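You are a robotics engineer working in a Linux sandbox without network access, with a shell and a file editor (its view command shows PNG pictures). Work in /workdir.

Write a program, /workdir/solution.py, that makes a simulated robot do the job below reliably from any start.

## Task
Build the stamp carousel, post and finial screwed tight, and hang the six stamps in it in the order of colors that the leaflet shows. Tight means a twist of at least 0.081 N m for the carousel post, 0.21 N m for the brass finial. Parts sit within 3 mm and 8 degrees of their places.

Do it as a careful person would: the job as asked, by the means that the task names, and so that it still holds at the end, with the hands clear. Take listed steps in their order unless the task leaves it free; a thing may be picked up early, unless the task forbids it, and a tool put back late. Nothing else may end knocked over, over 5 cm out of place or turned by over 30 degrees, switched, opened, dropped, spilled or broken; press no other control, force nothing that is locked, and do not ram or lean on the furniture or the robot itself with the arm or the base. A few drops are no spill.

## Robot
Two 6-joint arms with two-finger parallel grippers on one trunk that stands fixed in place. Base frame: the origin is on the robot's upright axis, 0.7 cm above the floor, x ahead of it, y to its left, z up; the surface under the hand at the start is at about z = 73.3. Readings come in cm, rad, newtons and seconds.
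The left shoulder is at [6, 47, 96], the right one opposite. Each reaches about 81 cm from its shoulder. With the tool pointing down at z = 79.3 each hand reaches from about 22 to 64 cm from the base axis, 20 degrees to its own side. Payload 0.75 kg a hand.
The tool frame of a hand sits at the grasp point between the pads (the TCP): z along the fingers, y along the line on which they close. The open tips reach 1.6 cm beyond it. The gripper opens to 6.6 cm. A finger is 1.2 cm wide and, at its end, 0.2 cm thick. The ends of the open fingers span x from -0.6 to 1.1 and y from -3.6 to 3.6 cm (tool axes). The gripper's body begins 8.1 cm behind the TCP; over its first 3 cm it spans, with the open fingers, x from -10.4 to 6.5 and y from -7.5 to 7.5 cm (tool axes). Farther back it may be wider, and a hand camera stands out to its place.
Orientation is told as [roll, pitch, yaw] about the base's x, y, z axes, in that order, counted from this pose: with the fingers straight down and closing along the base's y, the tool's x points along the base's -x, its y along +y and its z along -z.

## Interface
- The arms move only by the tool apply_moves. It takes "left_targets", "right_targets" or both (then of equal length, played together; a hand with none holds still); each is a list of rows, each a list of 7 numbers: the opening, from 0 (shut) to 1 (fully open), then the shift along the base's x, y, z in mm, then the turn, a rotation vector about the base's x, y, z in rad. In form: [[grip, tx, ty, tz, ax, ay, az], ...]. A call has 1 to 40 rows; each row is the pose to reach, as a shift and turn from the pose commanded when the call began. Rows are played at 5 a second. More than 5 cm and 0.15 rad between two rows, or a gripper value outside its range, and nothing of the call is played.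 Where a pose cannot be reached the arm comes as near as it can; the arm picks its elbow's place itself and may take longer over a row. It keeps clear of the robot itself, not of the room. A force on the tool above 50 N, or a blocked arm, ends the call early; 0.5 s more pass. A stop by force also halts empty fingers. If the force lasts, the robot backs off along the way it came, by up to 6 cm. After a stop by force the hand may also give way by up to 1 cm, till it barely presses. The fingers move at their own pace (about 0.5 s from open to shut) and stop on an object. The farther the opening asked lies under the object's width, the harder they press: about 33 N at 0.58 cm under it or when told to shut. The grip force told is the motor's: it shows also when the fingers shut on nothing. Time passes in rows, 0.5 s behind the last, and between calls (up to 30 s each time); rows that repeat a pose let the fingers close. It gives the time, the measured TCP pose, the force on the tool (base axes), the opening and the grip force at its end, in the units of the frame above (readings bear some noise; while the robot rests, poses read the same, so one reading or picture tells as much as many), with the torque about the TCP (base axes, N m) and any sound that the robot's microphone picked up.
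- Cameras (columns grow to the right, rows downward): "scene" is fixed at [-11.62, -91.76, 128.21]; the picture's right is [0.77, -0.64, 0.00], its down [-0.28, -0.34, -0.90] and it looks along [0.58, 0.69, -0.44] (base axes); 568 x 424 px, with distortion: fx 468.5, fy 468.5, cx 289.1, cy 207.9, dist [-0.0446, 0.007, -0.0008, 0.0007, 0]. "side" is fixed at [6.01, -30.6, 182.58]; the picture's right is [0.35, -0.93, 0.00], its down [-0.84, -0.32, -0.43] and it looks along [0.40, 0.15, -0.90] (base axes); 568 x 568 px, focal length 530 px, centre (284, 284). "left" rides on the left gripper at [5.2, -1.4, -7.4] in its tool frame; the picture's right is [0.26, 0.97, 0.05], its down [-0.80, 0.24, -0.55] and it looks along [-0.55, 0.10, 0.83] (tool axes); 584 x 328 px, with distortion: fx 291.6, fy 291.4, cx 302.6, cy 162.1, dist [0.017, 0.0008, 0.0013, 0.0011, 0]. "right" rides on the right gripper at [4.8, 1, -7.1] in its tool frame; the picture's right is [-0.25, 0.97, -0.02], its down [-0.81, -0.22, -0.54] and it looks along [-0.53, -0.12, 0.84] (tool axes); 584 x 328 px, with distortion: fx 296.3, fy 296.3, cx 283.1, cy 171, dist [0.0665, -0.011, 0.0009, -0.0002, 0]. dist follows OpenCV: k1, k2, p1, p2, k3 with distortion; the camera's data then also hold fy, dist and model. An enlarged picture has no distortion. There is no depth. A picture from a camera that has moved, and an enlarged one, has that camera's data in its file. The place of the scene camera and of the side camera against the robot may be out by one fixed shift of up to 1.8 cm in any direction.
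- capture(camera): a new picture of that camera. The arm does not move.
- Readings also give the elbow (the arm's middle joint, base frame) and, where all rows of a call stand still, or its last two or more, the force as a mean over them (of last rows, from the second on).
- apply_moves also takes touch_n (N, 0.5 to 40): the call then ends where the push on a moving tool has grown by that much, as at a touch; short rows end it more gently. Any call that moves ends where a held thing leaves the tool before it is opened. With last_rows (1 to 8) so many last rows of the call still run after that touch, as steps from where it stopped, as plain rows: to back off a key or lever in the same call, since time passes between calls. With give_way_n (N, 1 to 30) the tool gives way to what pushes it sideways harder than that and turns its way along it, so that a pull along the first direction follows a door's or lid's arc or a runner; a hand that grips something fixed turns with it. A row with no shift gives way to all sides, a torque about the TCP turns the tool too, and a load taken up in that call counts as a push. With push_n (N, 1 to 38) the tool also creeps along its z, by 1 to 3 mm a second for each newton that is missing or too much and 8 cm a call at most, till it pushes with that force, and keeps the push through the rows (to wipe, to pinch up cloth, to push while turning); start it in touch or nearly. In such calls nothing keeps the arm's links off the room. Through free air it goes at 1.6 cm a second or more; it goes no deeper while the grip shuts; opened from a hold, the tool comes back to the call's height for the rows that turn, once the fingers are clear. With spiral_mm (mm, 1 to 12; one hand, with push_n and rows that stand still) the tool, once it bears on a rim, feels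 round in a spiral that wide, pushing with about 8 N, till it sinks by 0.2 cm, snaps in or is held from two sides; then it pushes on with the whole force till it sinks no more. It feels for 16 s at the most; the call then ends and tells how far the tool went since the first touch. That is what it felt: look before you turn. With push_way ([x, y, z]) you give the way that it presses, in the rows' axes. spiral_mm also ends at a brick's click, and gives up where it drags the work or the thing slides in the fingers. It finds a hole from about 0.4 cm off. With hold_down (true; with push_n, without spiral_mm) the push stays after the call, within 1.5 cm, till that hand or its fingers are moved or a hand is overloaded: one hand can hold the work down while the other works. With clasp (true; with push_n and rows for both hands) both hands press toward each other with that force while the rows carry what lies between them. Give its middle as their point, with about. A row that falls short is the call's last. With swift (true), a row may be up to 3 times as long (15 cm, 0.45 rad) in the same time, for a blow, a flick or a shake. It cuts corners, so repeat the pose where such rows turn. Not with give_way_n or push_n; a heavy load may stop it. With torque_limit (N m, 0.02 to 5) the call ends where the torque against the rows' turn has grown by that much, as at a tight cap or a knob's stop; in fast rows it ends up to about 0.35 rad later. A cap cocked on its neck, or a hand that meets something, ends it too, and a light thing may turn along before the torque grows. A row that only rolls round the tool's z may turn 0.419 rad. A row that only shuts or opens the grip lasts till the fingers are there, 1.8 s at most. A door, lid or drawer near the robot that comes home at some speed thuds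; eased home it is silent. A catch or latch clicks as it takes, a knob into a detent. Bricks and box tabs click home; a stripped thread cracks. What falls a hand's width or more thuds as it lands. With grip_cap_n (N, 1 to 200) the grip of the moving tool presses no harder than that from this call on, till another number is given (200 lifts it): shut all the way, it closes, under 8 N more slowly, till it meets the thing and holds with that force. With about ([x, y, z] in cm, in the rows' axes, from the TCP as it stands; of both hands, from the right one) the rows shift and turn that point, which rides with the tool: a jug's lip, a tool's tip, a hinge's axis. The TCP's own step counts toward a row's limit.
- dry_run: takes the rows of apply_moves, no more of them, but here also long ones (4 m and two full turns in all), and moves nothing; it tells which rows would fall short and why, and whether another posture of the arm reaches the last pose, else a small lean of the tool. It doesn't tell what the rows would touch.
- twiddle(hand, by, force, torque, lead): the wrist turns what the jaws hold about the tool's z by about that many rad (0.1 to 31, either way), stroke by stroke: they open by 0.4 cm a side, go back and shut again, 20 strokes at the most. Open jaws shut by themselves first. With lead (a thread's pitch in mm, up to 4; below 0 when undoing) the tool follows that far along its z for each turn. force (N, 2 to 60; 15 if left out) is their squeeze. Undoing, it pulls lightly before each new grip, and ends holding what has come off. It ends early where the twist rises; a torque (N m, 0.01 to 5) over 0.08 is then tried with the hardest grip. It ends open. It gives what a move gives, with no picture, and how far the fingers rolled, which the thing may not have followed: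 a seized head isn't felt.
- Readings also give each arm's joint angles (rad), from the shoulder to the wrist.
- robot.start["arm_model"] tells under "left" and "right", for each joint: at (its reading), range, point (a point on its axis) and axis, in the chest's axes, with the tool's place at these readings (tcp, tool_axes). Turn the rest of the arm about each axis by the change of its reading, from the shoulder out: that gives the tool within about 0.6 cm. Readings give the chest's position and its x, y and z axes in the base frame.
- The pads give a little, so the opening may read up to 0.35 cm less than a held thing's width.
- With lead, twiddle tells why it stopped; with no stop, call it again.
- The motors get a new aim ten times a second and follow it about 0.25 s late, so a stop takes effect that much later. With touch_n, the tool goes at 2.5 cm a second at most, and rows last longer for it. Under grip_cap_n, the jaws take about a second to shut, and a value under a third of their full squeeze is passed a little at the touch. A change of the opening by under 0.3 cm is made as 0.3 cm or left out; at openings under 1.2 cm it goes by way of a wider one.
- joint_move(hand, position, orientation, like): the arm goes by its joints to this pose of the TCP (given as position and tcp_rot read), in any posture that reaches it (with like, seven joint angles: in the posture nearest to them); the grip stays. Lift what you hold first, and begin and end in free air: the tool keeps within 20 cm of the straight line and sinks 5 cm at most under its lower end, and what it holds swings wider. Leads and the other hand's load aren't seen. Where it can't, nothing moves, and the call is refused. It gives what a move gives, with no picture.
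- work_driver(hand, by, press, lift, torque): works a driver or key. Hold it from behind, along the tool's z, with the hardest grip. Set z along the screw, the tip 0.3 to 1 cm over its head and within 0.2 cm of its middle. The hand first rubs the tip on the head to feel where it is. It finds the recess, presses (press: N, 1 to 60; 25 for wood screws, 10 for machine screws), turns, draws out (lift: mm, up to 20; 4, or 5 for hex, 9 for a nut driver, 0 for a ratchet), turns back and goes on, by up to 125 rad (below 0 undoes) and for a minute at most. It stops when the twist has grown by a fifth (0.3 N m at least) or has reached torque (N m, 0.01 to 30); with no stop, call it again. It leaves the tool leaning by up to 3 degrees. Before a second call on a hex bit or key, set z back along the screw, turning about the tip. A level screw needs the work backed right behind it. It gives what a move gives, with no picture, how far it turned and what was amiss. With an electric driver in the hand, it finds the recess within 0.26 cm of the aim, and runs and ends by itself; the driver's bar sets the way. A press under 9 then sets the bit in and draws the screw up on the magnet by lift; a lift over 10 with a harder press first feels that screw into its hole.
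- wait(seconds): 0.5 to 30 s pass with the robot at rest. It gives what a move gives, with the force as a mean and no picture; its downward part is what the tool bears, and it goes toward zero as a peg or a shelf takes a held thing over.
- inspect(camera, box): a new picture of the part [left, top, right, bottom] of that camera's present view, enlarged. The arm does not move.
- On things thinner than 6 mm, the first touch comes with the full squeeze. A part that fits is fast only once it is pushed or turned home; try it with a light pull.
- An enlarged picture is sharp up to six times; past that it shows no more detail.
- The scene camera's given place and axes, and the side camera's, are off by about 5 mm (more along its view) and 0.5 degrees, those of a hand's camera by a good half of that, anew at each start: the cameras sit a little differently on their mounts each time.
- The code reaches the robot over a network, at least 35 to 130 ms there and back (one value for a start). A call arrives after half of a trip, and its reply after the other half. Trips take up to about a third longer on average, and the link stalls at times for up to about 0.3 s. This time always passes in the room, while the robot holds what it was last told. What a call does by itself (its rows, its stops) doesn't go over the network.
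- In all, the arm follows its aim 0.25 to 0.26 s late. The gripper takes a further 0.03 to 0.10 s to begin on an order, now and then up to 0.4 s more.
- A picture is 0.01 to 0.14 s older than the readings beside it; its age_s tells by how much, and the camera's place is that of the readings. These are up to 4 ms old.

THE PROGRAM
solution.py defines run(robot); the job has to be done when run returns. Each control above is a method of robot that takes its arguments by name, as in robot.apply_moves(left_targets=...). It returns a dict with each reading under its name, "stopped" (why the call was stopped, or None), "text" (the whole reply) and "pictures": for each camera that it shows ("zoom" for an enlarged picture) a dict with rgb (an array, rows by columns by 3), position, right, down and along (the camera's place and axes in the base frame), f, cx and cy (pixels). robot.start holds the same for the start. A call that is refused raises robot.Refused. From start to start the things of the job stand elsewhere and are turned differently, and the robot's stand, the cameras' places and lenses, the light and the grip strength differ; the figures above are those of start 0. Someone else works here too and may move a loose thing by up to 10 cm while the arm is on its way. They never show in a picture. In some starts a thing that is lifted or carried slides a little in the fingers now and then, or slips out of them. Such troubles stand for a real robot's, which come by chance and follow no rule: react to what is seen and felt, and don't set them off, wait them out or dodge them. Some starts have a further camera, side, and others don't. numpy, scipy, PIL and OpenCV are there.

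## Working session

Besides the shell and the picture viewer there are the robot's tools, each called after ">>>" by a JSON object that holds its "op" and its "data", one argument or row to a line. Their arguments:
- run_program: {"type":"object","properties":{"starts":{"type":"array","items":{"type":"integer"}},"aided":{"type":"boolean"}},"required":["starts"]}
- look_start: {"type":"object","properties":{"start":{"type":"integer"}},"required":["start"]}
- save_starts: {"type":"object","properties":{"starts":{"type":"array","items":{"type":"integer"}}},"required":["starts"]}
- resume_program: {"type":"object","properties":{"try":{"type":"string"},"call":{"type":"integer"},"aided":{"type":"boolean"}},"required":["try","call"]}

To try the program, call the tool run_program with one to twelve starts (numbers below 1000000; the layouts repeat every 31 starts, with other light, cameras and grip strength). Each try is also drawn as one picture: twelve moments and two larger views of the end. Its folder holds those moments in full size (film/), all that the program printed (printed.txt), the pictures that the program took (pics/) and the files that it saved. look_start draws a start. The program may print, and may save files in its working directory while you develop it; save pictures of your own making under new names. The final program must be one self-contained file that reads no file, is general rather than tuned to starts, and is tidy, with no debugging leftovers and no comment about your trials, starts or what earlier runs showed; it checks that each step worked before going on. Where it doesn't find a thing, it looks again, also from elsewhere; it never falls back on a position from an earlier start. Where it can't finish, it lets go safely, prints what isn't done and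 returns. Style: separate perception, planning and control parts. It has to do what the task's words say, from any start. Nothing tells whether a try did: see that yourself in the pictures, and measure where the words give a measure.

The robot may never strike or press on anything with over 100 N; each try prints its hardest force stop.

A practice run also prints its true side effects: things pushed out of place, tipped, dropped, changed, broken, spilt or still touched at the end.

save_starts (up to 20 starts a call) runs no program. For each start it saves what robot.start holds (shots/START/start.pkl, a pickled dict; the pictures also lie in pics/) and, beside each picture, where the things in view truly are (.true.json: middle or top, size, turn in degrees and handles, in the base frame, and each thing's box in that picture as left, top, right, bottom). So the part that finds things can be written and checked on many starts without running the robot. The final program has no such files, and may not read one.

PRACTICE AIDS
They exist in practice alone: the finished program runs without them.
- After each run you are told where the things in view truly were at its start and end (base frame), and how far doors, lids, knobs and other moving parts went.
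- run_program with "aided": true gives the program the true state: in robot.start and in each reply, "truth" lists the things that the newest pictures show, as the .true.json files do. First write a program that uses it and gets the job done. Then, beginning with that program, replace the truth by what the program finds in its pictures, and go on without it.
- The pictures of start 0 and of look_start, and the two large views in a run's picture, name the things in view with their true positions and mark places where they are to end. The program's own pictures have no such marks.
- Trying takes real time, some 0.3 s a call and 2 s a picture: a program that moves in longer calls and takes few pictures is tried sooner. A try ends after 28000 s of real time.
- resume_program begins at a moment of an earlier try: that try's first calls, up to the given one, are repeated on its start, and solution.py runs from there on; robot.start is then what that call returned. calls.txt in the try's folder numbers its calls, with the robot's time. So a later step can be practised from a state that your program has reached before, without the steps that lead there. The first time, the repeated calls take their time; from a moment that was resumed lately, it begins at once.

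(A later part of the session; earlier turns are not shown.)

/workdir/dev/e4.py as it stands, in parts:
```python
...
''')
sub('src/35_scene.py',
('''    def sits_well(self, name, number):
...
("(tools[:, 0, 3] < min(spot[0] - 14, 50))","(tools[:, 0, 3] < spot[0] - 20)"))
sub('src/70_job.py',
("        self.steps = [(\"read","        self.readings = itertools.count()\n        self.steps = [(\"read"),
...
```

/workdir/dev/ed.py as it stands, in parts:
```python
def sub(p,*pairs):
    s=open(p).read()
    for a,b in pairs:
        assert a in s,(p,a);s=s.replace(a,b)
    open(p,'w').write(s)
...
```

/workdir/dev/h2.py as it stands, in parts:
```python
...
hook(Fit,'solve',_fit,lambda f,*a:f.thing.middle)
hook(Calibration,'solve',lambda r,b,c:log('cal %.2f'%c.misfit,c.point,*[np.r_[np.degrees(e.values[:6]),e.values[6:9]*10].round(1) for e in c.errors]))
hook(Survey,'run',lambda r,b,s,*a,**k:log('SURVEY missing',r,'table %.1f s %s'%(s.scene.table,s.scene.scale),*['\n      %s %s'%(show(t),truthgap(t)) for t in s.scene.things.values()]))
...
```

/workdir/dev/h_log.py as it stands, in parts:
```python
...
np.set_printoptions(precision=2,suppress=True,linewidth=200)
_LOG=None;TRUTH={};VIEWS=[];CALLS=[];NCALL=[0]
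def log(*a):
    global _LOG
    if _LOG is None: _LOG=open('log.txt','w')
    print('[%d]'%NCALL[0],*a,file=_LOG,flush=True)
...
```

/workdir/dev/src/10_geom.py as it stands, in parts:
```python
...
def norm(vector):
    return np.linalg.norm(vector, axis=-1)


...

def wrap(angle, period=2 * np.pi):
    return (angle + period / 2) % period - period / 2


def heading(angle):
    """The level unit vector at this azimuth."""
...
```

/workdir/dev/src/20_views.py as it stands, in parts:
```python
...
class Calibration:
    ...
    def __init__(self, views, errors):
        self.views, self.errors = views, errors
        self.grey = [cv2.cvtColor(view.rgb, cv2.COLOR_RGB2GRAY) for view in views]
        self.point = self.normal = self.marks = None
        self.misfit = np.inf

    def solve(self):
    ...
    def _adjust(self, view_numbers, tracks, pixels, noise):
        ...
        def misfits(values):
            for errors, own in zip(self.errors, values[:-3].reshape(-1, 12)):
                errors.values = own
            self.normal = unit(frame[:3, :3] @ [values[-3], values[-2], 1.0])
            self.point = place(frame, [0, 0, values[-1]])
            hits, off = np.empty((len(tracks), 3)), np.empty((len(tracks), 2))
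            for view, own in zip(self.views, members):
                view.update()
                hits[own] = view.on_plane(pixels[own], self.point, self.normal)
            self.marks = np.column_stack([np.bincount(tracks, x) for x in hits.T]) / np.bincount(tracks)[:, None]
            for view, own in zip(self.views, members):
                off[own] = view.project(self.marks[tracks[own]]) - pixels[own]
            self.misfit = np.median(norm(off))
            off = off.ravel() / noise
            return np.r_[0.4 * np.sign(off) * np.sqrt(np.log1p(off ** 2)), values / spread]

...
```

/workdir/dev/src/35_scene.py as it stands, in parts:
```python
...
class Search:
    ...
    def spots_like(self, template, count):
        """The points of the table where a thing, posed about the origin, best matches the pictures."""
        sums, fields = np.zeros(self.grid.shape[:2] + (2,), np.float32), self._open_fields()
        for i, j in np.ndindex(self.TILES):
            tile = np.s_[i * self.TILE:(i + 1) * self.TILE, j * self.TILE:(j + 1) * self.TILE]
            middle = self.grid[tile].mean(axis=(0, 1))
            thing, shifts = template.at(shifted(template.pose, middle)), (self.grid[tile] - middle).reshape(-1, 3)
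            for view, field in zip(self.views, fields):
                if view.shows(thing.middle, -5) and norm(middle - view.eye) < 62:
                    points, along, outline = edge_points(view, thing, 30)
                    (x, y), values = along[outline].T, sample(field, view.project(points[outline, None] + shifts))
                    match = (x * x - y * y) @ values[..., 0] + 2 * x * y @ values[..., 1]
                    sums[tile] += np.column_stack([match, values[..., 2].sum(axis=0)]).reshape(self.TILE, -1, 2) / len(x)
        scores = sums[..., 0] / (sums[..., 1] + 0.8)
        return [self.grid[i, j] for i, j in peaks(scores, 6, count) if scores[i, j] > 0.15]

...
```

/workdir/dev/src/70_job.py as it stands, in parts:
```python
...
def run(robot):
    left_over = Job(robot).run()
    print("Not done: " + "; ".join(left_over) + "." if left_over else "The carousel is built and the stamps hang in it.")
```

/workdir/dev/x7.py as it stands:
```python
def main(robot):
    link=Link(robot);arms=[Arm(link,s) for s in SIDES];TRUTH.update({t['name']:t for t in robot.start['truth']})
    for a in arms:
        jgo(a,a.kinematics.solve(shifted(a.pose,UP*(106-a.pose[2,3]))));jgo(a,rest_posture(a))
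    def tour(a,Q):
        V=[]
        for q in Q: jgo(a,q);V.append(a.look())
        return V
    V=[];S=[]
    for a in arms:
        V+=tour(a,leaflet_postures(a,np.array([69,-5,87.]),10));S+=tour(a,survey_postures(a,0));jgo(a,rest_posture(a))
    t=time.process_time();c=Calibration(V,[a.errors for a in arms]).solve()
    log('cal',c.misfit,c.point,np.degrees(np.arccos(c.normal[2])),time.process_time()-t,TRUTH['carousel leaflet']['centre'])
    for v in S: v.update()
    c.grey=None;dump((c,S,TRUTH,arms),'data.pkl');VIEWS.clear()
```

```bash
cd /workdir/dev && cat src/40_plan.py src/44_transfers.py
```

```text
# ======================================================================================
# Planning: free ways for an arm
# ======================================================================================

def hand_points(kinematics, posture, opening=FULL_OPENING):
    """Points all over a hand and its forearm, for the other arm to keep away from."""
    corners = np.vstack([hand_solid(opening).corners, HAND_CAMERA.corners]).reshape(-1, 4, 3)
    pairs = (corners[:, None] + corners[:, :, None]).reshape(-1, 3) / 2
    forearm = np.linspace(*kinematics.elbow_and_wrist(posture), 10)[:, None] + box(*[(-2, 2)] * 3)
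    return np.vstack([place(kinematics.forward(posture), np.unique(pairs, axis=0)), forearm.reshape(-1, 3)])


class Planner:
    """Clearances and routes for one arm with its fingers at one opening; `load` is posed in the tool frame."""

    MARGIN, LEAST_MARGIN = 2.5, 0.8
    STAND_FRONT, STAND_TOP = 16.0, 94.0

    def __init__(self, kinematics, obstacles, floor, opening=FULL_OPENING, load=None):
        self.kinematics, self.obstacles, self.floor, self.load = kinematics, obstacles, floor, load
        self.solids = (hand_solid(round(opening, 1)), HAND_CAMERA)
        self.corners = np.vstack([solid.corners for solid in self.solids] + ([load.skin] if load else []))

    def clearance(self, posture):
        pose = self.kinematics.forward(posture)
        corners = place(pose, self.corners)
        gaps = [6.0, (corners[:, 2] + (self.corners[:, 2] > 0)).min() - self.floor,
                np.maximum(corners[:, 0] - self.STAND_FRONT, corners[:, 2] - self.STAND_TOP).min()]
        if len(self.obstacles):
            elbow, wrist = self.kinematics.elbow_and_wrist(posture)
            shares = np.clip((self.obstacles - elbow) @ (wrist - elbow) / self.kinematics.forearm ** 2, 0, 1)
            gaps.append(norm(self.obstacles - elbow - shares[:, None] * (wrist - elbow)).min() - 4.0)
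            near = place(inverse(pose), self.obstacles)
            near = near[((near > self.corners.min(axis=0) - 4) & (near < self.corners.max(axis=0) + 4)).all(axis=1)]
            if len(near):
                gaps += [solid.distance(near).min() for solid in self.solids]
                if self.load:
                    gaps.append(self.load.shape.solid.distance(self.load.own(near)).min())
        return min(gaps)

    def allows(self, posture, margin):
        return self.kinematics.slack(posture) > 0 and self.clearance(posture) > margin

    def route(self, start, goal):
        """The shortest of some arched ways between two postures that is free; None if none is."""
        first, last = (self.clearance(posture) - 0.2 for posture in (start, goal))
        for margin, roundabout in ((self.MARGIN, False), (self.LEAST_MARGIN, False), (self.LEAST_MARGIN, True)):
            ways = [self._chain([start, *rise, *fall[::-1], goal]) for rise, fall
                    in itertools.product(self._exits(start, roundabout), self._exits(goal, roundabout))]
            for way in sorted(ways, key=len):
                tools = self.kinematics.forward(way)[:, :3, 3]
                needed = np.minimum(first + 0.25 * np.maximum(0, norm(tools - tools[0]) - 3),
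                                    last + 0.25 * np.maximum(0, norm(tools - tools[-1]) - 3))
                order = np.argsort(np.arange(len(way)) % 7, kind="stable")
                if all(self.clearance(way[k]) >= min(needed[k], margin) for k in order):
                    return way[1:]
        return None

    def _exits(self, posture, roundabout):
        """Ways to leave a posture: directly, upward, backward, drawn in toward the shoulder; else also sideways."""
        pose = self.kinematics.forward(posture)
        back, inward = -pose[:3, 2], unit((self.kinematics.shoulder - pose[:3, 3]) * [1, 1, 0])
        ways = [[4 * UP], [9 * UP], [15 * UP], [22 * UP], [8 * UP + 8 * inward], [7 * back, 7 * back + 12 * UP],
                [6 * UP, 8 * UP + 16 * inward], [12 * UP, 18 * UP + 14 * inward]]
        exits = [[]]
        if roundabout:
            asides = [2 * UP + size * np.cross(UP, inward) for size in (-16, -8, 8, 16)]
            ways += [[aside + 3 * inward, aside + 4 * UP + 18 * inward] for aside in asides]
            exits += [[posture - angle * np.eye(6)[1]] for angle in (0.15, 0.3)]
        exits += [list(self.kinematics.solve(np.array([shifted(pose, shift) for shift in way]))) for way in ways]
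        return [way for way in exits if all(self.kinematics.slack(own) > -0.05 for own in way)]

    def _chain(self, postures):
        chain = [postures[0]]
        for a, b in zip(postures, postures[1:]):
            chain += list(np.linspace(a, b, 2 + int(norm((b - a) * [50, 50, 35, 20, 20, 10]) / 1.5))[1:])
        return np.array(chain)


# ======================================================================================
# Planning: grasps, places to put things down, and the carousel's site
# ======================================================================================

Grip = collections.namedtuple("Grip", "height depth width most_tilt swing")
GRIPS = {"foot": Grip(2.8, 0.5, 0.8, 0, 0.0), "post": Grip(7.3, 0.5, 1.8, 135, 0.3),
         "disc": Grip(1.3, 0.6, 2.6, 45, 0.3), "finial": Grip(0.95, 0.65, 2.76, 135, 0.06),
         "stamp": Grip(KNOB_MIDDLE, 0.75, 2.5, 135, 0.3)}
TIPS, PAD_MIDDLE, FINGER_ROOM, HOVER = 1.6, 0.38, 1.5, 6.0

Screw = collections.namedtuple("Screw", "first_tips tips off_axis turns grip_force tight")
SCREWS = {"post": Screw(8.5, 6.5, 0.0, 4.25, 22, 0.081), "finial": Screw(0.3, 0.3, 0.12, 5.4, 15, 0.21)}


def opening_for(thing, tight=False):
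    return GRIPS[thing.kind].width * thing.scale + FINGER_ROOM * (0.65 if tight else 1)


def slipped(thing, tool):
    """Poses into which a thing may have slid or swung between the fingers."""
    swing = tool[:3, 1] * (tool[:3, 1] @ turn_onto(thing.pose[:3, 2], UP))
    shares = np.linspace(0, 1, 1 + int(norm(swing) / 0.2))[1:]
    return ([shifted(thing.pose, -down * UP) for down in (0.35, 0.7)]
            + [turned(thing.pose, share * swing, thing.level(GRIPS[thing.kind].height)) for share in shares])


def stud_grasps(foot, way):
    """Tool poses in the foot's frame, just over the boss, with one finger behind the stud and one ahead on a way."""
    depth, across, poses = GRIPS["foot"].depth, azimuth(way @ foot.pose[:3, :3]) + np.pi / 2, []
    for tilt, skew in itertools.product(np.radians(np.arange(-56, 57, 8)), (0.0, -0.35, 0.35)):
        height = BOSS_TOP * foot.scale + 0.2 + depth * (np.cos(tilt) + abs(np.sin(tilt)))
        poses += yawed(make_pose(height * UP, tool_axes(across + skew, tilt))
                       @ inverse(make_pose([PAD_MIDDLE, 0, TIPS - depth])), 2)
    return np.array(poses)


def grasps_of(thing, shallow=False):
    """Tool poses in the thing's frame: the fingers close across its axis and are tilted against it by any angle."""
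    grip, poses = GRIPS[thing.kind], []
    depth = 0.4 if shallow else grip.depth
    for tilt in np.radians(np.arange(-grip.most_tilt, grip.most_tilt + 1, 11.25)):
        height = grip.height * thing.scale + max(0, depth * np.cos(tilt) + 0.45 * abs(np.sin(tilt)) - grip.depth)
        pad = [PAD_MIDDLE, 0, TIPS - depth]
        if tilt == 0 and thing.kind in SCREWS:
            height, pad = SCREWS[thing.kind].first_tips * thing.scale, [SCREWS[thing.kind].off_axis, 0, TIPS]
        poses += yawed(make_pose(height * UP, tool_axes(0, tilt)) @ inverse(make_pose(pad)), 48 if shallow else 24)
    return np.array(poses)


def backed(pose, distance):
    """A tool pose drawn back along the fingers."""
    return pose @ make_pose(-distance * UP)


def pointing_down(kinematics, point, roll):
    """The pose of the tool that points straight down at a point with the wrist rolled by this much."""
    posture = kinematics.solve(make_pose(point, tool_axes(0)))
    return kinematics.forward(np.r_[posture[:5], roll * kinematics.mirror])


def effort(kinematics, postures):
    """How awkward postures are; infinite where they are no good."""
    slack = kinematics.slack(postures)
    return np.where(slack > 0, 0.15 / (abs(slack) + 0.08) + 0.3 * postures[..., 3] ** 2 + 0.04 * postures[..., 5] ** 2,
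                    np.inf)


def poor_view(arm, grasps):
    """The cost of grasps in which the camera sees a thing end on, so that its top hides the rest."""
    return 4 * np.maximum(0, 0.4 - np.arccos(grasps[:, 2, :3] @ unit(arm.mount[:3, 3])))


def bad_record(arm, tools):
    """The cost of tool poses like those that the present step has tried before."""
    return sum(1.5 * (norm((tools - tried)[:, :3, 3]) < 3) * (norm(rotation_vector(inverse(tried) @ tools)) < 0.5)
               for tried in arm.tried)


class Berth:
    """A pose of a thing, and what it costs each arm to take it there or to bring it there with each grasp.

    The thing comes and goes by `shifts`. Costs are hopeful until they have been checked against the obstacles.
    """

    def __init__(self, transfer, pose, shifts, fee=0.0):
        self.transfer, self.pose = transfer, pose
        self.floor = min(transfer.thing.at(pose).skin[:, 2].min(), transfer.scene.table + 0.7)
        tools = pose @ transfer.grasps
        ways = np.array([tools, backed(tools, HOVER / 2), backed(tools, HOVER)]
                        + [make_pose(shift) @ tools for shift in shifts])
        self.postures = np.array([arm.kinematics.solve(ways) for arm in transfer.arms])
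        lowest = (tools[:, 2, :3] @ hand_solid(transfer.opening).corners.T).min(axis=1) + tools[:, 2, 3]
        self.costs = np.array([effort(arm.kinematics, own).max(axis=0) + poor_view(arm, transfer.grasps)
                               + bad_record(arm, tools) for arm, own in zip(transfer.arms, self.postures)])
        self.costs += np.where(lowest > self.floor + (-0.15 if transfer.tight else 0.1),
                               fee + 1.5 * (1 + tools[:, 2, 2]) + 3 * np.maximum(0, self.floor + 0.1 - lowest), np.inf)
        self.checked = np.zeros(self.costs.shape, bool)

    def check(self, choice):
        """Adds the cost of a tight squeeze for one arm and grasp. Returns whether that had been done before."""
        if self.checked[choice]:
            return True
        transfer, (arm, grasp) = self.transfer, choice
        kinematics, gaps = transfer.arms[arm].kinematics, []
        for posture in self.postures[arm, :, grasp]:
            apart = norm(transfer.carousel - place(kinematics.forward(posture), TIPS * UP)) > 3.0
            obstacles = np.vstack([transfer.loose, transfer.carousel[apart]])
            gaps.append(Planner(kinematics, obstacles, self.floor, transfer.opening).clearance(posture))
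            if gaps[-1] < 0.3:
                break
        self.costs[choice] += 2 * max(0, 1.4 - min(gaps)) ** 2 if min(gaps) >= 0.3 else np.inf
        self.checked[choice] = True
        return False


Hop = collections.namedtuple("Hop", "cost name side grasp opening goal final")
NO_HOP = Hop(np.inf, None, None, None, None, None, False)


class Transfer:
    """Plans how a thing gets to a goal: with which arm and grasp, and whether it is put down for a new grip.

    A `tight` transfer makes do with a narrow opening and the very tips of the fingers.
    """

    LIFT = [5 * UP]
    REGRASP_FEE = 2.0

    def __init__(self, scene, arms, thing, grasps=None, ignored=(), tight=False):
        self.scene, self.arms, self.thing, self.tight = scene, arms, thing, tight
        self.grasps = grasps_of(thing, tight) if grasps is None else grasps
        self.opening = round(opening_for(thing, tight), 1)
        self.loose = scene.obstacles(thing.name, *scene.mounted, *ignored)
        self.carousel = np.vstack([np.zeros((0, 3))]
                                  + [scene.things[name].skin for name in scene.mounted if name != thing.name])

    def first_hop(self, poses, shifts):
        """The first hop of the cheapest way to one of these poses; it may be one that takes another thing aside."""
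        hop = self._cheapest(poses, shifts)
        loose = self.scene.others(self.thing.name, "leaflet", *self.scene.mounted)
        neighbours = sorted((other for other in loose if self.scene.slot_of(other) is None),
                            key=lambda other: norm(other.middle - self.thing.middle))[:3]
        for blockers in [*itertools.combinations(neighbours, 1), *itertools.combinations(neighbours, 2)]:
            if hop.cost < np.inf:
                break
            freed = Transfer(self.scene, self.arms, self.thing, ignored=[other.name for other in blockers])
            wanted = freed._cheapest(poses, shifts)
            if wanted.cost < np.inf:
                aside = Transfer(self.scene, self.arms, blockers[0])
                taken = np.vstack([place(pose @ wanted.grasp, hand_solid(self.opening).corners)
                                   for pose in (self.thing.pose, wanted.goal)] + [blockers[0].skin])
                hop = aside._direct([Berth(aside, blockers[0].pose, self.LIFT)], aside._parks(aside._rest(), taken))
        if hop.cost == np.inf:
            hop = Transfer(self.scene, self.arms, self.thing, tight=True)._cheapest(poses, shifts)
        if hop.cost == np.inf:
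            raise OutOfReach(f"there is no way to take {self.thing} to its place")
        return hop

    def best_grasp(self, shifts):
        """The hop for taking hold of the thing where it is."""
        hop = self._direct([], [Berth(self, self.thing.pose, shifts)])
        if hop.cost == np.inf:
            raise OutOfReach(f"there is no way to take hold of {self.thing}")
        return hop

    def parking_pose(self):
        """Where to put down the thing that is in the hand, well away from the carousel."""
        shunned = self.scene.things["foot"].points(lathe((14, 0))[0])
        rests = [np.eye(4)] + ([lying(self.thing)] if self.thing.kind != "disc" else [])
        for finger_room, rest in itertools.product((0 * UP, 1.6 * UP), rests):
            hop = self._direct([], self._parks(shifted(rest, finger_room), shunned))
            if hop.cost < np.inf:
                return shifted(hop.goal, -finger_room)
        raise Trouble(f"there is no place to put {self.thing} down")

    def _rest(self):
        return lying(self.thing) if lean(self.thing.pose) > 1 else np.eye(4)

    def _cheapest(self, poses, shifts):
        straight = (self.grasps[:, 2, 2] < -0.999) | (self.thing.kind not in SCREWS)
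        goals = [Berth(self, pose, shifts, np.where(straight, 0, np.inf)) for pose in poses]
        start = Berth(self, self.thing.pose, self.LIFT)
        hop = self._direct([start], goals)
        if hop.cost > self.REGRASP_FEE + 2:
            standing = self._parks(np.eye(4))
            hop = min(hop, self._by_way_of(start, standing, goals), key=lambda own: own.cost)
            if hop.cost == np.inf and lean(self.thing.pose) > 1:
                hop = min(self._direct([start], standing), self._by_way_of(start, self._parks(self._rest()), standing),
                          key=lambda own: own.cost)
        return hop._replace(final=any(hop.goal is pose for pose in poses))

    def _parks(self, rest, shunned=np.zeros((0, 3))):
        """Berths on flat ground, well away from everything else."""
        scene, radius = self.scene, norm(self.thing.at(rest).skin[:, :2]).max()
        spots, rooms = scene.spots[scene.room > radius + 1.5], scene.room[scene.room > radius + 1.5]
        gaps = cKDTree(np.vstack([self.loose, self.carousel, shunned])[:, :2]).query(spots[:, :2])[0] - radius
        reaches = np.min([norm((spots - arm.kinematics.shoulder)[:, :2]) for arm in self.arms], axis=0)
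        fees = (0.005 * (norm(spots - self.thing.middle) + norm(spots - scene.things["foot"].middle))
                + 0.1 * np.maximum(0, 7 - gaps) + 0.1 * np.maximum(0, 6 - rooms) + 0.1 * scene.peril(spots)
                + 0.02 * np.maximum(0, abs(reaches - 42) - 8) + np.where(gaps < 2, np.inf, 0))
        parks = []
        while len(parks) < 100 and np.isfinite(fees).any():
            best = fees.argmin()
            parks += [Berth(self, shifted(pose, spots[best]), self.LIFT, fees[best]) for pose in yawed(rest, 8)]
            fees[norm(spots - spots[best]) < 7] = np.inf
        return parks

    def _hop(self, cost, choice, berth):
        arm, grasp = choice
        return Hop(cost, self.thing.name, self.arms[arm].side, self.grasps[grasp], self.opening, berth.pose, False)

    def _direct(self, starts, goals):
        while goals:
            costs = np.array([goal.costs for goal in goals]) + sum(start.costs for start in starts)
            number, *choice = np.unravel_index(costs.argmin(), costs.shape)
            if costs.min() == np.inf:
                break
            if all(berth.check(tuple(choice)) for berth in [*starts, goals[number]]):
                return self._hop(costs.min(), choice, goals[number])
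        return NO_HOP

    def _by_way_of(self, start, parks, goals):
        while parks:
            middle, ends = np.array([park.costs for park in parks]), np.array([goal.costs for goal in goals])
            there, onward = middle + start.costs, middle + ends.min(axis=0)
            costs = there.min(axis=(1, 2)) + onward.min(axis=(1, 2)) + self.REGRASP_FEE
            best = costs.argmin()
            if costs[best] == np.inf:
                break
            first, second = (np.unravel_index(own[best].argmin(), start.costs.shape) for own in (there, onward))
            goal = min(goals, key=lambda berth, choice=second: berth.costs[choice])
            if start.check(first) and goal.check(second) and parks[best].check(first) and parks[best].check(second):
                return self._hop(costs[best], first, parks[best])
        return NO_HOP


def building_site(scene, arms):
    """Where the foot is to stand: one arm must reach it from straight above, and the stamps must get to it.

    The foot is slid there, so the way has to be over bare table.
    """
    foot, here = scene.things["foot"], scene.things["foot"].level(0)
    radius = foot.shape.radius * foot.scale

    def nearest(point):
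        return min((arm.kinematics for arm in arms), key=lambda own: norm(own.shoulder - point))

    builder = nearest(scene.things["post"].middle)
    hanger = nearest(np.mean([scene.things[name].middle for name in COLOURS], axis=0))
    bare = scene.room * (scene.spots[:, 2] < scene.table + BOARD_THICKNESS / 2)
    things, spots = cKDTree(scene.obstacles("foot")[:, :2]), cKDTree(scene.spots[:, :2])
    sites = np.vstack([here, scene.spots[bare > radius + 1.0]])
    tools = np.array([pointing_down(builder, site + (16.5 * foot.scale + HOVER + 0.5) * UP, 0.0) for site in sites])
    costs = (effort(builder, builder.solve(tools)) + 0.01 * norm(sites - here) + 0.8 * (norm(sites - here) > 0)
             + 0.02 * np.maximum(0, norm((sites - builder.shoulder)[:, :2]) - 47) ** 2
             + 0.015 * np.maximum(0, norm((sites - hanger.shoulder)[:, :2]) - 56) ** 2
             + 0.04 * np.maximum(0, radius + 8 - things.query(sites[:, :2])[0]) ** 2
             + 0.1 * np.maximum(0, radius + 5 - bare[spots.query(sites[:, :2])[1]]) ** 2)
    for site in sites[np.argsort(costs)[:np.isfinite(costs).sum()]]:
        way = np.linspace(here, site, 20)[:, :2]
        room = np.minimum(bare[spots.query(way)[1]] + 0.5, things.query(way)[0] - 0.5)
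        if room.min() >= min(radius + 0.5, room[0] - 0.3):
            return site
    raise Trouble("there is no free place for the carousel within reach")


def all_round(point):
    """Upright poses at a point, for a thing whose turn about its axis is free."""
    return [shifted(pose, point) for pose in yawed(np.eye(4), 12)]
```

```bash
cd /workdir/dev && python3 - <<'E'
from ed import *
sub('src/10_geom.py',('''def wrap(angle, period=2 * np.pi):
    return (angle + period / 2) % period - period / 2


''',''))
sub('h_log.py',('_LOG=None;','def wrap(angle, period=2*np.pi): return (angle+period/2)%period-period/2\n_LOG=None;'))
sub('h2.py',("log('cal %.2f'%c.misfit,","log('cal',"))
sub('src/20_views.py',('        self.misfit = np.inf\n',''),('            self.misfit = np.median(norm(off))\n',''))
sub('src/35_scene.py',('''                    sums[tile] += np.column_stack([match, values[..., 2].sum(axis=0)]).reshape(self.TILE, -1, 2) / len(x)
''','''                    weight = values[..., 2].sum(axis=0)
                    sums[tile] += np.column_stack([match, weight]).reshape(self.TILE, -1, 2) / len(x)
'''))
sub('src/70_job.py',('''    print("Not done: " + "; ".join(left_over) + "." if left_over else "The carousel is built and the stamps hang in it.")''',
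'''    if left_over:
        print(f"Not done: {'; '.join(left_over)}.")
    else:
        print("The carousel is built and the stamps hang in it.")'''))
E
./build.sh; tail -c 300 ../solution.py; ls ../runs/052_start116 | grep -v ck_; head -c 600 ../runs/052_start116/calls.txt; df -h /workdir | tail -1
```

```text
2608 /workdir/solution.py
.steps += [(f"hang the {colour} stamp anew", colour, self.hang) for colour in upset] + self.last_steps


def run(robot):
    left_over = Job(robot).run()
    if left_over:
        print(f"Not done: {'; '.join(left_over)}.")
    else:
        print("The carousel is built and the stamps hang in it.")
calls.pkl
calls.txt
film
film.png
log.txt
pics
printed.txt
solution.py
views.pkl
1 1.1 s wait
2 2.6 s apply_moves
3 5.8 s apply_moves
4 7.4 s apply_moves
5 11.2 s apply_moves
6 14.4 s apply_moves
7 15.4 s wait
8 15.5 s capture
9 18.6 s apply_moves
10 19.6 s wait
11 19.7 s capture
12 23.0 s apply_moves
13 24.0 s wait
14 24.1 s capture
15 26.7 s apply_moves
16 27.7 s wait
17 27.9 s capture
18 32.5 s apply_moves
19 33.5 s wait
20 33.6 s capture
21 36.4 s apply_moves
22 37.5 s wait
23 37.5 s capture
24 40.1 s apply_moves
25 41.1 s wait
26 41.2 s capture
27 43.8 s apply_moves
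28 44.9 s wait
29 44.9 s capture
30 51.9 s apply_moves
31 53.0 s wait
32 53.1 s capture
33 61.7 s apply/dev/vda        252G   28G   54G  35% /
```

>>> {"op": "run_program", "data": {
  "starts": [100,101,102,103,104,105,106,107,108,109,110,111]
}}

```text
start 100: the program ran to its end; ended at 1177 s after 820 calls; force stops 0; side effects: none; picture: runs/053_start100/film.png
truly, at the start (base frame, cm): carousel foot middle [45.1, -2.2, 76.2], turned 99.0 degrees; stamp holder disc middle [47.4, -36.3, 76.0], turned 83.0 degrees; red office stamp middle [36.1, 9.7, 78.6], turned 137.0 degrees; yellow office stamp middle [40.9, 15.3, 78.6], turned 162.0 degrees; green office stamp middle [56.0, 32.1, 77.9], turned -90.0 degrees; blue office stamp middle [47.2, 28.0, 78.6], turned -99.0 degrees; white office stamp middle [42.6, 9.1, 78.6], turned 173.0 degrees; black office stamp middle [28.6, 31.0, 78.6], turned 150.0 degrees; carousel post middle [31.9, -37.1, 81.5], turned 172.0 degrees; brass finial middle [33.2, -53.8, 76.2], turned -176.0 degrees; stamp board middle [36.6, 19.6, 75.0], turned -91.0 degrees; carousel leaflet middle [69.3, -9.4, 87.9], turned -91.0 degrees
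truly, at the end (base frame, cm): carousel foot middle [30.7, -6.2, 76.2], turned 84.0 degrees; stamp holder disc middle [30.8, -6.2, 88.0], turned 109.0 degrees; red office stamp middle [27.5, -10.0, 86.6], turned 139.0 degrees; yellow office stamp middle [32.5, -10.9, 86.6], turned -160.0 degrees; green office stamp middle [35.7, -7.1, 86.6], turned -101.0 degrees; blue office stamp middle [34.1, -2.3, 86.6], turned 139.0 degrees; white office stamp middle [29.1, -1.4, 86.6], turned -161.0 degrees; black office stamp middle [25.8, -5.3, 86.6], turned -101.0 degrees; carousel post middle [30.7, -6.2, 83.2], turned -85.0 degrees; brass finial middle [30.7, -6.2, 89.8], turned 26.0 degrees; carousel board middle [40.3, -47.1, 75.4], turned -92.0 degrees; stamp board middle [36.6, 19.6, 75.0], turned -91.0 degrees
The carousel is built and the stamps hang in it.

start 101: the program ran to its end; ended at 1319 s after 856 calls; force stops 0; side effects: none; picture: runs/053_start101/film.png
truly, at the start (base frame, cm): carousel foot middle [45.3, -6.8, 76.1], turned -94.0 degrees; stamp holder disc middle [51.8, -37.4, 75.7], turned 89.0 degrees; red office stamp middle [57.2, 28.2, 77.8], turned 97.0 degrees; yellow office stamp middle [31.9, 20.9, 77.8], turned -167.0 degrees; green office stamp middle [42.4, 41.0, 77.8], turned 79.0 degrees; blue office stamp middle [42.7, 25.3, 78.3], turned -116.0 degrees; white office stamp middle [44.8, 8.7, 77.8], turned -37.0 degrees; black office stamp middle [51.0, 21.2, 78.3], turned 168.0 degrees; carousel post middle [27.3, -28.6, 81.1], turned -97.0 degrees; brass finial middle [37.3, -29.2, 76.1], turned 49.0 degrees; stamp board middle [45.0, 27.2, 74.9], turned -93.0 degrees; carousel leaflet middle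 [68.6, -4.9, 87.9], turned -101.0 degrees; carousel board middle [36.7, -37.4, 75.3], turned -92.0 degrees
truly, at the end (base frame, cm): carousel foot middle [32.0, -6.3, 76.1], turned -98.0 degrees; stamp holder disc middle [32.0, -6.2, 87.3], turned 141.0 degrees; red office stamp middle [31.2, -11.0, 86.0], turned -8.0 degrees; yellow office stamp middle [35.8, -9.2, 86.0], turned 50.0 degrees; green office stamp middle [36.5, -4.5, 86.0], turned 111.0 degrees; blue office stamp middle [32.8, -1.5, 86.0], turned 171.0 degrees; white office stamp middle [28.3, -3.2, 86.0], turned -129.0 degrees; black office stamp middle [27.5, -8.0, 86.0], turned 112.0 degrees; carousel post middle [32.0, -6.3, 82.8], turned -154.0 degrees; brass finial middle [32.0, -6.3, 89.0], turned -22.0 degrees; carousel board middle [36.7, -37.4, 75.3], turned -92.0 degrees; stamp board middle [45.0, 27.2, 74.9], turned -93.0 degrees
Trouble: the foot is not where it was seen.
The carousel is built and the stamps hang in it.

start 102: the program ran to its end; ended at 1173 s after 783 calls; force stops 0; side effects: none; picture: runs/053_start102/film.png
truly, at the start (base frame, cm): carousel foot middle [39.7, -8.8, 76.1], turned -50.0 degrees; stamp holder disc middle [51.0, -30.7, 75.8], turned 33.0 degrees; white office stamp middle [42.4, 11.6, 78.0], turned -162.0 degrees; yellow office stamp middle [53.4, 14.5, 78.6], turned 19.0 degrees; green office stamp middle [34.2, 13.1, 78.0], turned -145.0 degrees; blue office stamp middle [37.7, 21.6, 78.0], turned 118.0 degrees; red office stamp middle [68.8, 27.8, 75.7], turned 138.0 degrees; black office stamp middle [60.3, 25.5, 78.6], turned 113.0 degrees; carousel post middle [38.1, -35.4, 81.9], turned 62.0 degrees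; brass finial middle [48.1, -48.1, 76.1], turned 104.0 degrees
truly, at the end (base frame, cm): carousel foot middle [39.5, -9.2, 76.1], turned -58.0 degrees; stamp holder disc middle [39.5, -9.1, 89.1], turned 24.0 degrees; white office stamp middle [38.9, -14.7, 87.5], turned 174.0 degrees; yellow office stamp middle [44.0, -12.4, 87.5], turned 51.0 degrees; green office stamp middle [44.6, -6.9, 87.5], turned -67.0 degrees; blue office stamp middle [40.2, -3.6, 87.5], turned 174.0 degrees; red office stamp middle [35.0, -5.8, 87.5], turned 54.0 degrees; black office stamp middle [34.4, -11.3, 87.5], turned 112.0 degrees; carousel post middle [39.5, -9.2, 83.9], turned 177.0 degrees; brass finial middle [39.5, -9.2, 91.0], turned 42.0 degrees; carousel board middle [43.2, -45.7, 75.2], turned -96.0 degrees
The carousel is built and the stamps hang in it.

start 103: the program ran to its end; ended at 1796 s after 1388 calls; force stops 0; side effects: none; picture: runs/053_start103/film.png
truly, at the start (base frame, cm): carousel foot middle [48.2, -6.3, 76.0], turned -5.0 degrees; stamp holder disc middle [43.6, -39.7, 75.8], turned 85.0 degrees; white office stamp middle [43.9, 9.9, 75.6], turned 21.0 degrees; yellow office stamp middle [39.0, 15.1, 78.2], turned -120.0 degrees; green office stamp middle [61.6, 29.5, 77.6], turned -120.0 degrees; blue office stamp middle [62.1, 37.6, 77.6], turned -173.0 degrees; red office stamp middle [31.5, 26.1, 77.6], turned -7.0 degrees; black office stamp middle [62.0, 18.1, 77.6], turned -95.0 degrees; carousel post middle [35.4, -25.0, 80.9], turned 125.0 degrees; brass finial middle [61.1, -32.4, 75.4], turned 68.0 degrees; stamp board middle [47.0, 24.8, 74.8], turned -87.0 degrees; carousel board middle [45.1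, -32.4, 75.2], turned -90.0 degrees
truly, at the end (base frame, cm): carousel foot middle [35.8, -7.5, 76.0], turned -23.0 degrees; stamp holder disc middle [35.8, -7.4, 87.1], turned 101.0 degrees; white office stamp middle [32.1, -10.5, 85.8], turned -49.0 degrees; yellow office stamp middle [36.6, -12.1, 85.8], turned -169.0 degrees; green office stamp middle [40.2, -9.0, 85.8], turned -109.0 degrees; blue office stamp middle [39.3, -4.3, 85.8], turned 131.0 degrees; red office stamp middle [34.9, -2.8, 85.8], turned -169.0 degrees; black office stamp middle [31.2, -5.9, 85.8], turned -107.0 degrees; carousel post middle [35.8, -7.5, 82.6], turned -147.0 degrees; brass finial middle [35.8, -7.5, 88.7], turned 47.0 degrees; carousel board middle [45.1, -32.3, 75.2], turned -90.0 degrees; stamp board middle [47.3, 24.8, 74.8], turned -88.0 degrees
The carousel is built and the stamps hang in it.

start 104: the program ran to its end; ended at 1640 s after 1136 calls; force stops 0; side effects: none; picture: runs/053_start104/film.png
truly, at the start (base frame, cm): carousel foot middle [52.4, -10.7, 75.3], turned 10.0 degrees; stamp holder disc middle [58.9, -28.1, 75.1], turned 20.0 degrees; red office stamp middle [47.2, 36.5, 77.0], turned -25.0 degrees; yellow office stamp middle [33.6, 13.9, 77.0], turned 124.0 degrees; green office stamp middle [63.3, 15.8, 77.0], turned 73.0 degrees; blue office stamp middle [42.8, 6.2, 74.9], turned 17.0 degrees; white office stamp middle [62.7, 32.5, 77.0], turned 178.0 degrees; black office stamp middle [32.9, 25.6, 77.0], turned 61.0 degrees; carousel post middle [47.4, -26.7, 80.4], turned -142.0 degrees; brass finial middle [45.2, -52.0, 74.7], turned 77.0 degrees; stamp board middle [48.3, 22.3, 74.1], turned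 -86.0 degrees; carousel board middle [55.3, -35.4, 74.5], turned -81.0 degrees
truly, at the end (base frame, cm): carousel foot middle [40.0, -10.1, 75.3], turned -4.0 degrees; stamp holder disc middle [40.0, -10.1, 86.7], turned 52.0 degrees; red office stamp middle [37.1, -13.9, 85.3], turned -38.0 degrees; yellow office stamp middle [41.8, -14.6, 85.3], turned -157.0 degrees; green office stamp middle [44.8, -10.7, 85.3], turned 82.0 degrees; blue office stamp middle [43.1, -6.1, 85.3], turned 143.0 degrees; white office stamp middle [38.2, -5.6, 85.3], turned -158.0 degrees; black office stamp middle [35.2, -9.4, 85.3], turned -99.0 degrees; carousel post middle [40.0, -10.1, 82.1], turned -61.0 degrees; brass finial middle [40.0, -10.1, 88.3], turned -14.0 degrees; carousel board middle [55.3, -35.4, 74.5], turned -81.0 degrees; stamp board middle [47.9, 22.9, 74.1], turned -87.0 degrees
Trouble: the finial is not where it was seen.
The carousel is built and the stamps hang in it.

start 105: the program ran to its end; ended at 1265 s after 883 calls; force stops 0; side effects: none; picture: runs/053_start105/film.png
truly, at the start (base frame, cm): carousel foot middle [42.3, -21.0, 76.1], turned 20.0 degrees; stamp holder disc middle [53.0, -41.9, 76.0], turned 160.0 degrees; red office stamp middle [43.0, 29.9, 77.8], turned -155.0 degrees; yellow office stamp middle [50.9, 12.0, 78.4], turned 138.0 degrees; green office stamp middle [31.2, 11.7, 77.8], turned -30.0 degrees; blue office stamp middle [60.2, 16.1, 77.8], turned -87.0 degrees; white office stamp middle [59.5, 7.3, 77.8], turned -39.0 degrees; black office stamp middle [31.4, 3.0, 77.8], turned 112.0 degrees; carousel post middle [40.2, -38.8, 81.1], turned -49.0 degrees; brass finial middle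 [44.0, -53.2, 76.1], turned -47.0 degrees; carousel board middle [45.2, -46.7, 75.4], turned -95.0 degrees; stamp board middle [46.2, 14.9, 75.0], turned -94.0 degrees; carousel leaflet middle [75.3, -11.1, 88.0], turned -84.0 degrees
truly, at the end (base frame, cm): carousel foot middle [36.5, -9.8, 76.1], turned 8.0 degrees; stamp holder disc middle [36.5, -9.8, 87.3], turned -163.0 degrees; red office stamp middle [35.4, -14.5, 85.9], turned 169.0 degrees; yellow office stamp middle [40.0, -13.1, 85.9], turned -134.0 degrees; green office stamp middle [41.1, -8.4, 85.9], turned -73.0 degrees; blue office stamp middle [37.6, -5.1, 85.9], turned 167.0 degrees; white office stamp middle [33.0, -6.5, 85.9], turned -135.0 degrees; black office stamp middle [31.9, -11.1, 85.9], turned 106.0 degrees; carousel post middle [36.5, -9.8, 82.8], turned 168.0 degrees; brass finial middle [36.5, -9.8, 88.9], turned -169.0 degrees; carousel board middle [45.2, -46.7, 75.4], turned -95.0 degrees
The carousel is built and the stamps hang in it.

start 106: the program ran to its end; ended at 1275 s after 864 calls; force stops 0; side effects: none; picture: runs/053_start106/film.png
truly, at the start (base frame, cm): carousel foot middle [51.8, -6.4, 76.4], turned 20.0 degrees; stamp holder disc middle [55.0, -34.1, 76.2], turned -84.0 degrees; red office stamp middle [34.1, 27.8, 78.1], turned -74.0 degrees; yellow office stamp middle [58.7, 16.4, 78.7], turned 84.0 degrees; green office stamp middle [33.2, 18.7, 78.1], turned -82.0 degrees; blue office stamp middle [53.8, 28.6, 78.7], turned -121.0 degrees; white office stamp middle [34.8, 5.2, 78.1], turned -57.0 degrees; black office stamp middle [61.4, 32.2, 78.1], turned -8.0 degrees; carousel post middle [35.3, -34.9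, 81.5], turned -180.0 degrees; brass finial middle [39.1, -49.3, 76.4], turned 122.0 degrees; stamp board middle [51.3, 17.0, 75.2], turned -94.0 degrees; carousel board middle [45.8, -40.5, 75.6], turned -76.0 degrees
truly, at the end (base frame, cm): carousel foot middle [37.2, -10.1, 76.4], turned -11.0 degrees; stamp holder disc middle [37.2, -10.1, 87.9], turned -82.0 degrees; red office stamp middle [33.3, -13.2, 86.5], turned 129.0 degrees; yellow office stamp middle [38.0, -15.0, 86.5], turned 8.0 degrees; green office stamp middle [41.8, -11.9, 86.5], turned -112.0 degrees; blue office stamp middle [41.1, -7.0, 86.5], turned 127.0 degrees; white office stamp middle [36.5, -5.3, 86.5], turned 9.0 degrees; black office stamp middle [32.7, -8.3, 86.5], turned -112.0 degrees; carousel post middle [37.2, -10.1, 83.3], turned -53.0 degrees; brass finial middle [37.2, -10.1, 89.6], turned -135.0 degrees; carousel board middle [45.8, -40.5, 75.6], turned -76.0 degrees
The carousel is built and the stamps hang in it.

start 107: the program ran to its end; ended at 1203 s after 764 calls; force stops 0; side effects: none; picture: runs/053_start107/film.png
truly, at the start (base frame, cm): carousel foot middle [43.9, -3.1, 75.5], turned 140.0 degrees; stamp holder disc middle [50.5, -51.8, 75.3], turned -122.0 degrees; red office stamp middle [53.9, 10.3, 77.4], turned 173.0 degrees; yellow office stamp middle [31.2, 36.1, 77.4], turned 75.0 degrees; green office stamp middle [52.2, 38.7, 78.0], turned 14.0 degrees; blue office stamp middle [31.5, 24.8, 77.4], turned -82.0 degrees; white office stamp middle [59.3, 30.8, 78.0], turned -116.0 degrees; black office stamp middle [44.8, 12.0, 77.4], turned 3.0 degrees; carousel post middle [36.2, -30.6, 81.2], turned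 -138.0 degrees; brass finial middle [39.1, -25.3, 74.9], turned 169.0 degrees; stamp board middle [48.8, 30.0, 74.1], turned -101.0 degrees; carousel board middle [44.6, -39.8, 74.6], turned -83.0 degrees; carousel leaflet middle [75.7, -4.4, 87.1], turned -88.0 degrees
truly, at the end (base frame, cm): carousel foot middle [37.4, -7.3, 75.5], turned 139.0 degrees; stamp holder disc middle [37.4, -7.2, 88.3], turned -66.0 degrees; red office stamp middle [34.2, -11.7, 86.8], turned 144.0 degrees; yellow office stamp middle [39.6, -12.3, 86.8], turned 24.0 degrees; green office stamp middle [42.9, -7.7, 86.8], turned -96.0 degrees; blue office stamp middle [40.5, -2.7, 86.8], turned -34.0 degrees; white office stamp middle [35.1, -2.2, 86.8], turned -155.0 degrees; black office stamp middle [31.9, -6.7, 86.8], turned -96.0 degrees; carousel post middle [37.4, -7.3, 83.2], turned -154.0 degrees; brass finial middle [37.4, -7.3, 90.2], turned -141.0 degrees; carousel board middle [44.5, -39.7, 74.6], turned -83.0 degrees; stamp board middle [48.8, 30.0, 74.1], turned -101.0 degrees
The carousel is built and the stamps hang in it.

start 108: the program ran to its end; ended at 1255 s after 808 calls; force stops 0; side effects: none; picture: runs/053_start108/film.png
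truly, at the start (base frame, cm): carousel foot middle [41.4, 4.0, 74.9], turned 153.0 degrees; stamp holder disc middle [49.9, -42.7, 74.8], turned -33.0 degrees; white office stamp middle [52.6, 33.2, 77.2], turned 150.0 degrees; yellow office stamp middle [33.7, 13.7, 74.6], turned -155.0 degrees; green office stamp middle [25.3, 31.3, 76.7], turned 81.0 degrees; blue office stamp middle [46.5, 40.2, 77.2], turned -165.0 degrees; red office stamp middle [42.6, 29.1, 77.2], turned 33.0 degrees; black office stamp middle [26.2, 24.0, 76.7], turned 53.0 degrees; carousel post middle [37.6, -20.7, 80.2], turned -83.0 degrees; brass finial middle [38.7, -27.5, 75.0], turned 155.0 degrees; stamp board middle [42.6, 30.3, 73.7], turned -85.0 degrees; carousel leaflet middle [70.0, -6.2, 86.7], turned -86.0 degrees; carousel board middle [44.2, -31.7, 74.2], turned -109.0 degrees
truly, at the end (base frame, cm): carousel foot middle [34.1, -5.7, 74.9], turned 122.0 degrees; stamp holder disc middle [34.1, -5.7, 86.6], turned 20.0 degrees; white office stamp middle [33.1, -10.6, 85.2], turned 170.0 degrees; yellow office stamp middle [37.9, -8.9, 85.2], turned -130.0 degrees; green office stamp middle [38.8, -4.0, 85.2], turned 110.0 degrees; blue office stamp middle [34.9, -0.8, 85.2], turned 170.0 degrees; red office stamp middle [30.3, -2.5, 85.2], turned 49.0 degrees; black office stamp middle [29.4, -7.3, 85.2], turned -69.0 degrees; carousel post middle [34.1, -5.7, 81.9], turned 70.0 degrees; brass finial middle [34.1, -5.7, 88.3], turned -157.0 degrees; carousel board middle [44.2, -31.7, 74.2], turned -109.0 degrees; stamp board middle [42.6, 30.3, 73.7], turned -85.0 degrees
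The carousel is built and the stamps hang in it.

start 109: the program ran to its end; ended at 1424 s after 1006 calls; force stops 0; side effects: none; picture: runs/053_start109/film.png
truly, at the start (base frame, cm): carousel foot middle [45.4, -11.0, 75.3], turned -33.0 degrees; stamp holder disc middle [49.0, -49.9, 75.1], turned 123.0 degrees; white office stamp middle [41.0, 33.6, 77.6], turned -18.0 degrees; yellow office stamp middle [44.9, 36.1, 77.6], turned -38.0 degrees; green office stamp middle [30.8, 30.4, 77.6], turned -8.0 degrees; blue office stamp middle [57.6, 14.9, 77.0], turned -140.0 degrees; red office stamp middle [41.1, 15.8, 77.6], turned -77.0 degrees; black office stamp middle [57.9, 26.2, 77.0], turned 114.0 degrees; carousel post middle [44.3, -32.7, 80.6], turned -82.0 degrees; brass finial middle [28.2, -44.7, 74.7], turned -61.0 degrees; stamp board middle [40.2, 26.7, 74.0], turned -86.0 degrees; carousel leaflet middle [72.6, -8.9, 87.0], turned -90.0 degrees
truly, at the end (base frame, cm): carousel foot middle [34.3, -7.0, 75.3], turned -35.0 degrees; stamp holder disc middle [34.4, -7.0, 87.1], turned 174.0 degrees; white office stamp middle [31.4, -11.1, 85.7], turned 145.0 degrees; yellow office stamp middle [36.4, -11.6, 85.7], turned 24.0 degrees; green office stamp middle [39.4, -7.4, 85.7], turned -96.0 degrees; blue office stamp middle [37.3, -2.9, 85.7], turned 144.0 degrees; red office stamp middle [32.3, -2.4, 85.7], turned -156.0 degrees; black office stamp middle [29.3, -6.5, 85.7], turned 84.0 degrees; carousel post middle [34.3, -7.0, 82.4], turned -133.0 degrees; brass finial middle [34.3, -7.0, 88.9], turned 56.0 degrees; carousel board middle [48.8, -43.2, 74.5], turned -104.0 degrees; stamp board middle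 [40.2, 26.7, 74.0], turned -86.0 degrees
The carousel is built and the stamps hang in it.

start 110: the program ran to its end; ended at 1225 s after 861 calls; force stops 0; side effects: none; picture: runs/053_start110/film.png
truly, at the start (base frame, cm): carousel foot middle [53.1, -2.6, 76.2], turned -114.0 degrees; stamp holder disc middle [55.1, -37.7, 76.1], turned 120.0 degrees; red office stamp middle [53.5, 24.6, 78.6], turned 112.0 degrees; yellow office stamp middle [55.0, 18.3, 78.6], turned 117.0 degrees; green office stamp middle [32.7, 38.6, 78.0], turned -155.0 degrees; blue office stamp middle [30.3, 29.5, 78.0], turned -169.0 degrees; white office stamp middle [32.1, 16.6, 78.0], turned -175.0 degrees; black office stamp middle [44.7, 29.3, 78.6], turned -99.0 degrees; carousel post middle [36.6, -27.5, 81.5], turned -119.0 degrees; brass finial middle [45.9, -36.1, 76.3], turned -118.0 degrees; stamp board middle [45.8, 25.4, 75.0], turned -87.0 degrees; carousel board middle [44.9, -37.1, 75.5], turned -85.0 degrees; carousel leaflet middle [73.5, 0.5, 88.0], turned -80.0 degrees
truly, at the end (base frame, cm): carousel foot middle [36.9, -6.9, 76.2], turned -126.0 degrees; stamp holder disc middle [36.9, -6.9, 88.0], turned 127.0 degrees; red office stamp middle [34.9, -11.5, 86.6], turned 158.0 degrees; yellow office stamp middle [39.9, -10.9, 86.6], turned 37.0 degrees; green office stamp middle [41.9, -6.3, 86.6], turned -83.0 degrees; blue office stamp middle [38.9, -2.3, 86.6], turned -23.0 degrees; white office stamp middle [33.9, -2.9, 86.6], turned -143.0 degrees; black office stamp middle [31.8, -7.5, 86.6], turned -83.0 degrees; carousel post middle [36.9, -6.9, 83.3], turned 67.0 degrees; brass finial middle [36.9, -6.9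, 89.7], turned 9.0 degrees; carousel board middle [44.9, -37.1, 75.5], turned -85.0 degrees; stamp board middle [45.8, 25.4, 75.0], turned -87.0 degrees
The carousel is built and the stamps hang in it.

start 111: the program ran to its end; ended at 1333 s after 883 calls; force stops 0; side effects: none; picture: runs/053_start111/film.png
truly, at the start (base frame, cm): carousel foot middle [39.6, 2.3, 76.2], turned 152.0 degrees; stamp holder disc middle [49.4, -18.7, 76.1], turned 122.0 degrees; white office stamp middle [52.8, 31.8, 78.5], turned -4.0 degrees; yellow office stamp middle [45.7, 45.3, 78.5], turned 36.0 degrees; green office stamp middle [33.3, 44.2, 78.5], turned -87.0 degrees; blue office stamp middle [34.5, 33.1, 78.5], turned -142.0 degrees; red office stamp middle [58.9, 40.8, 77.9], turned -82.0 degrees; black office stamp middle [60.8, 22.9, 77.9], turned 159.0 degrees; carousel post middle [37.5, -32.5, 81.4], turned -4.0 degrees; brass finial middle [47.7, -43.4, 76.2], turned 142.0 degrees; stamp board middle [44.1, 36.0, 75.0], turned -93.0 degrees; carousel board middle [50.6, -32.2, 75.4], turned -41.0 degrees
truly, at the end (base frame, cm): carousel foot middle [37.9, -4.5, 76.2], turned 74.0 degrees; stamp holder disc middle [37.8, -4.5, 87.8], turned 71.0 degrees; white office stamp middle [36.2, -9.2, 86.4], turned -19.0 degrees; yellow office stamp middle [41.1, -8.2, 86.4], turned -140.0 degrees; green office stamp middle [42.7, -3.5, 86.4], turned -79.0 degrees; blue office stamp middle [39.5, 0.2, 86.4], turned -19.0 degrees; red office stamp middle [34.6, -0.7, 86.4], turned -141.0 degrees; black office stamp middle [32.9, -5.4, 86.4], turned 100.0 degrees; carousel post middle [37.9, -4.5, 83.1], turned 169.0 degrees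; brass finial middle [37.9, -4.5, 89.5], turned -74.0 degrees; stamp board middle [44.0, 36.0, 75.0], turned -93.0 degrees; carousel board middle [50.5, -32.2, 75.4], turned -41.0 degrees
The carousel is built and the stamps hang in it.
```

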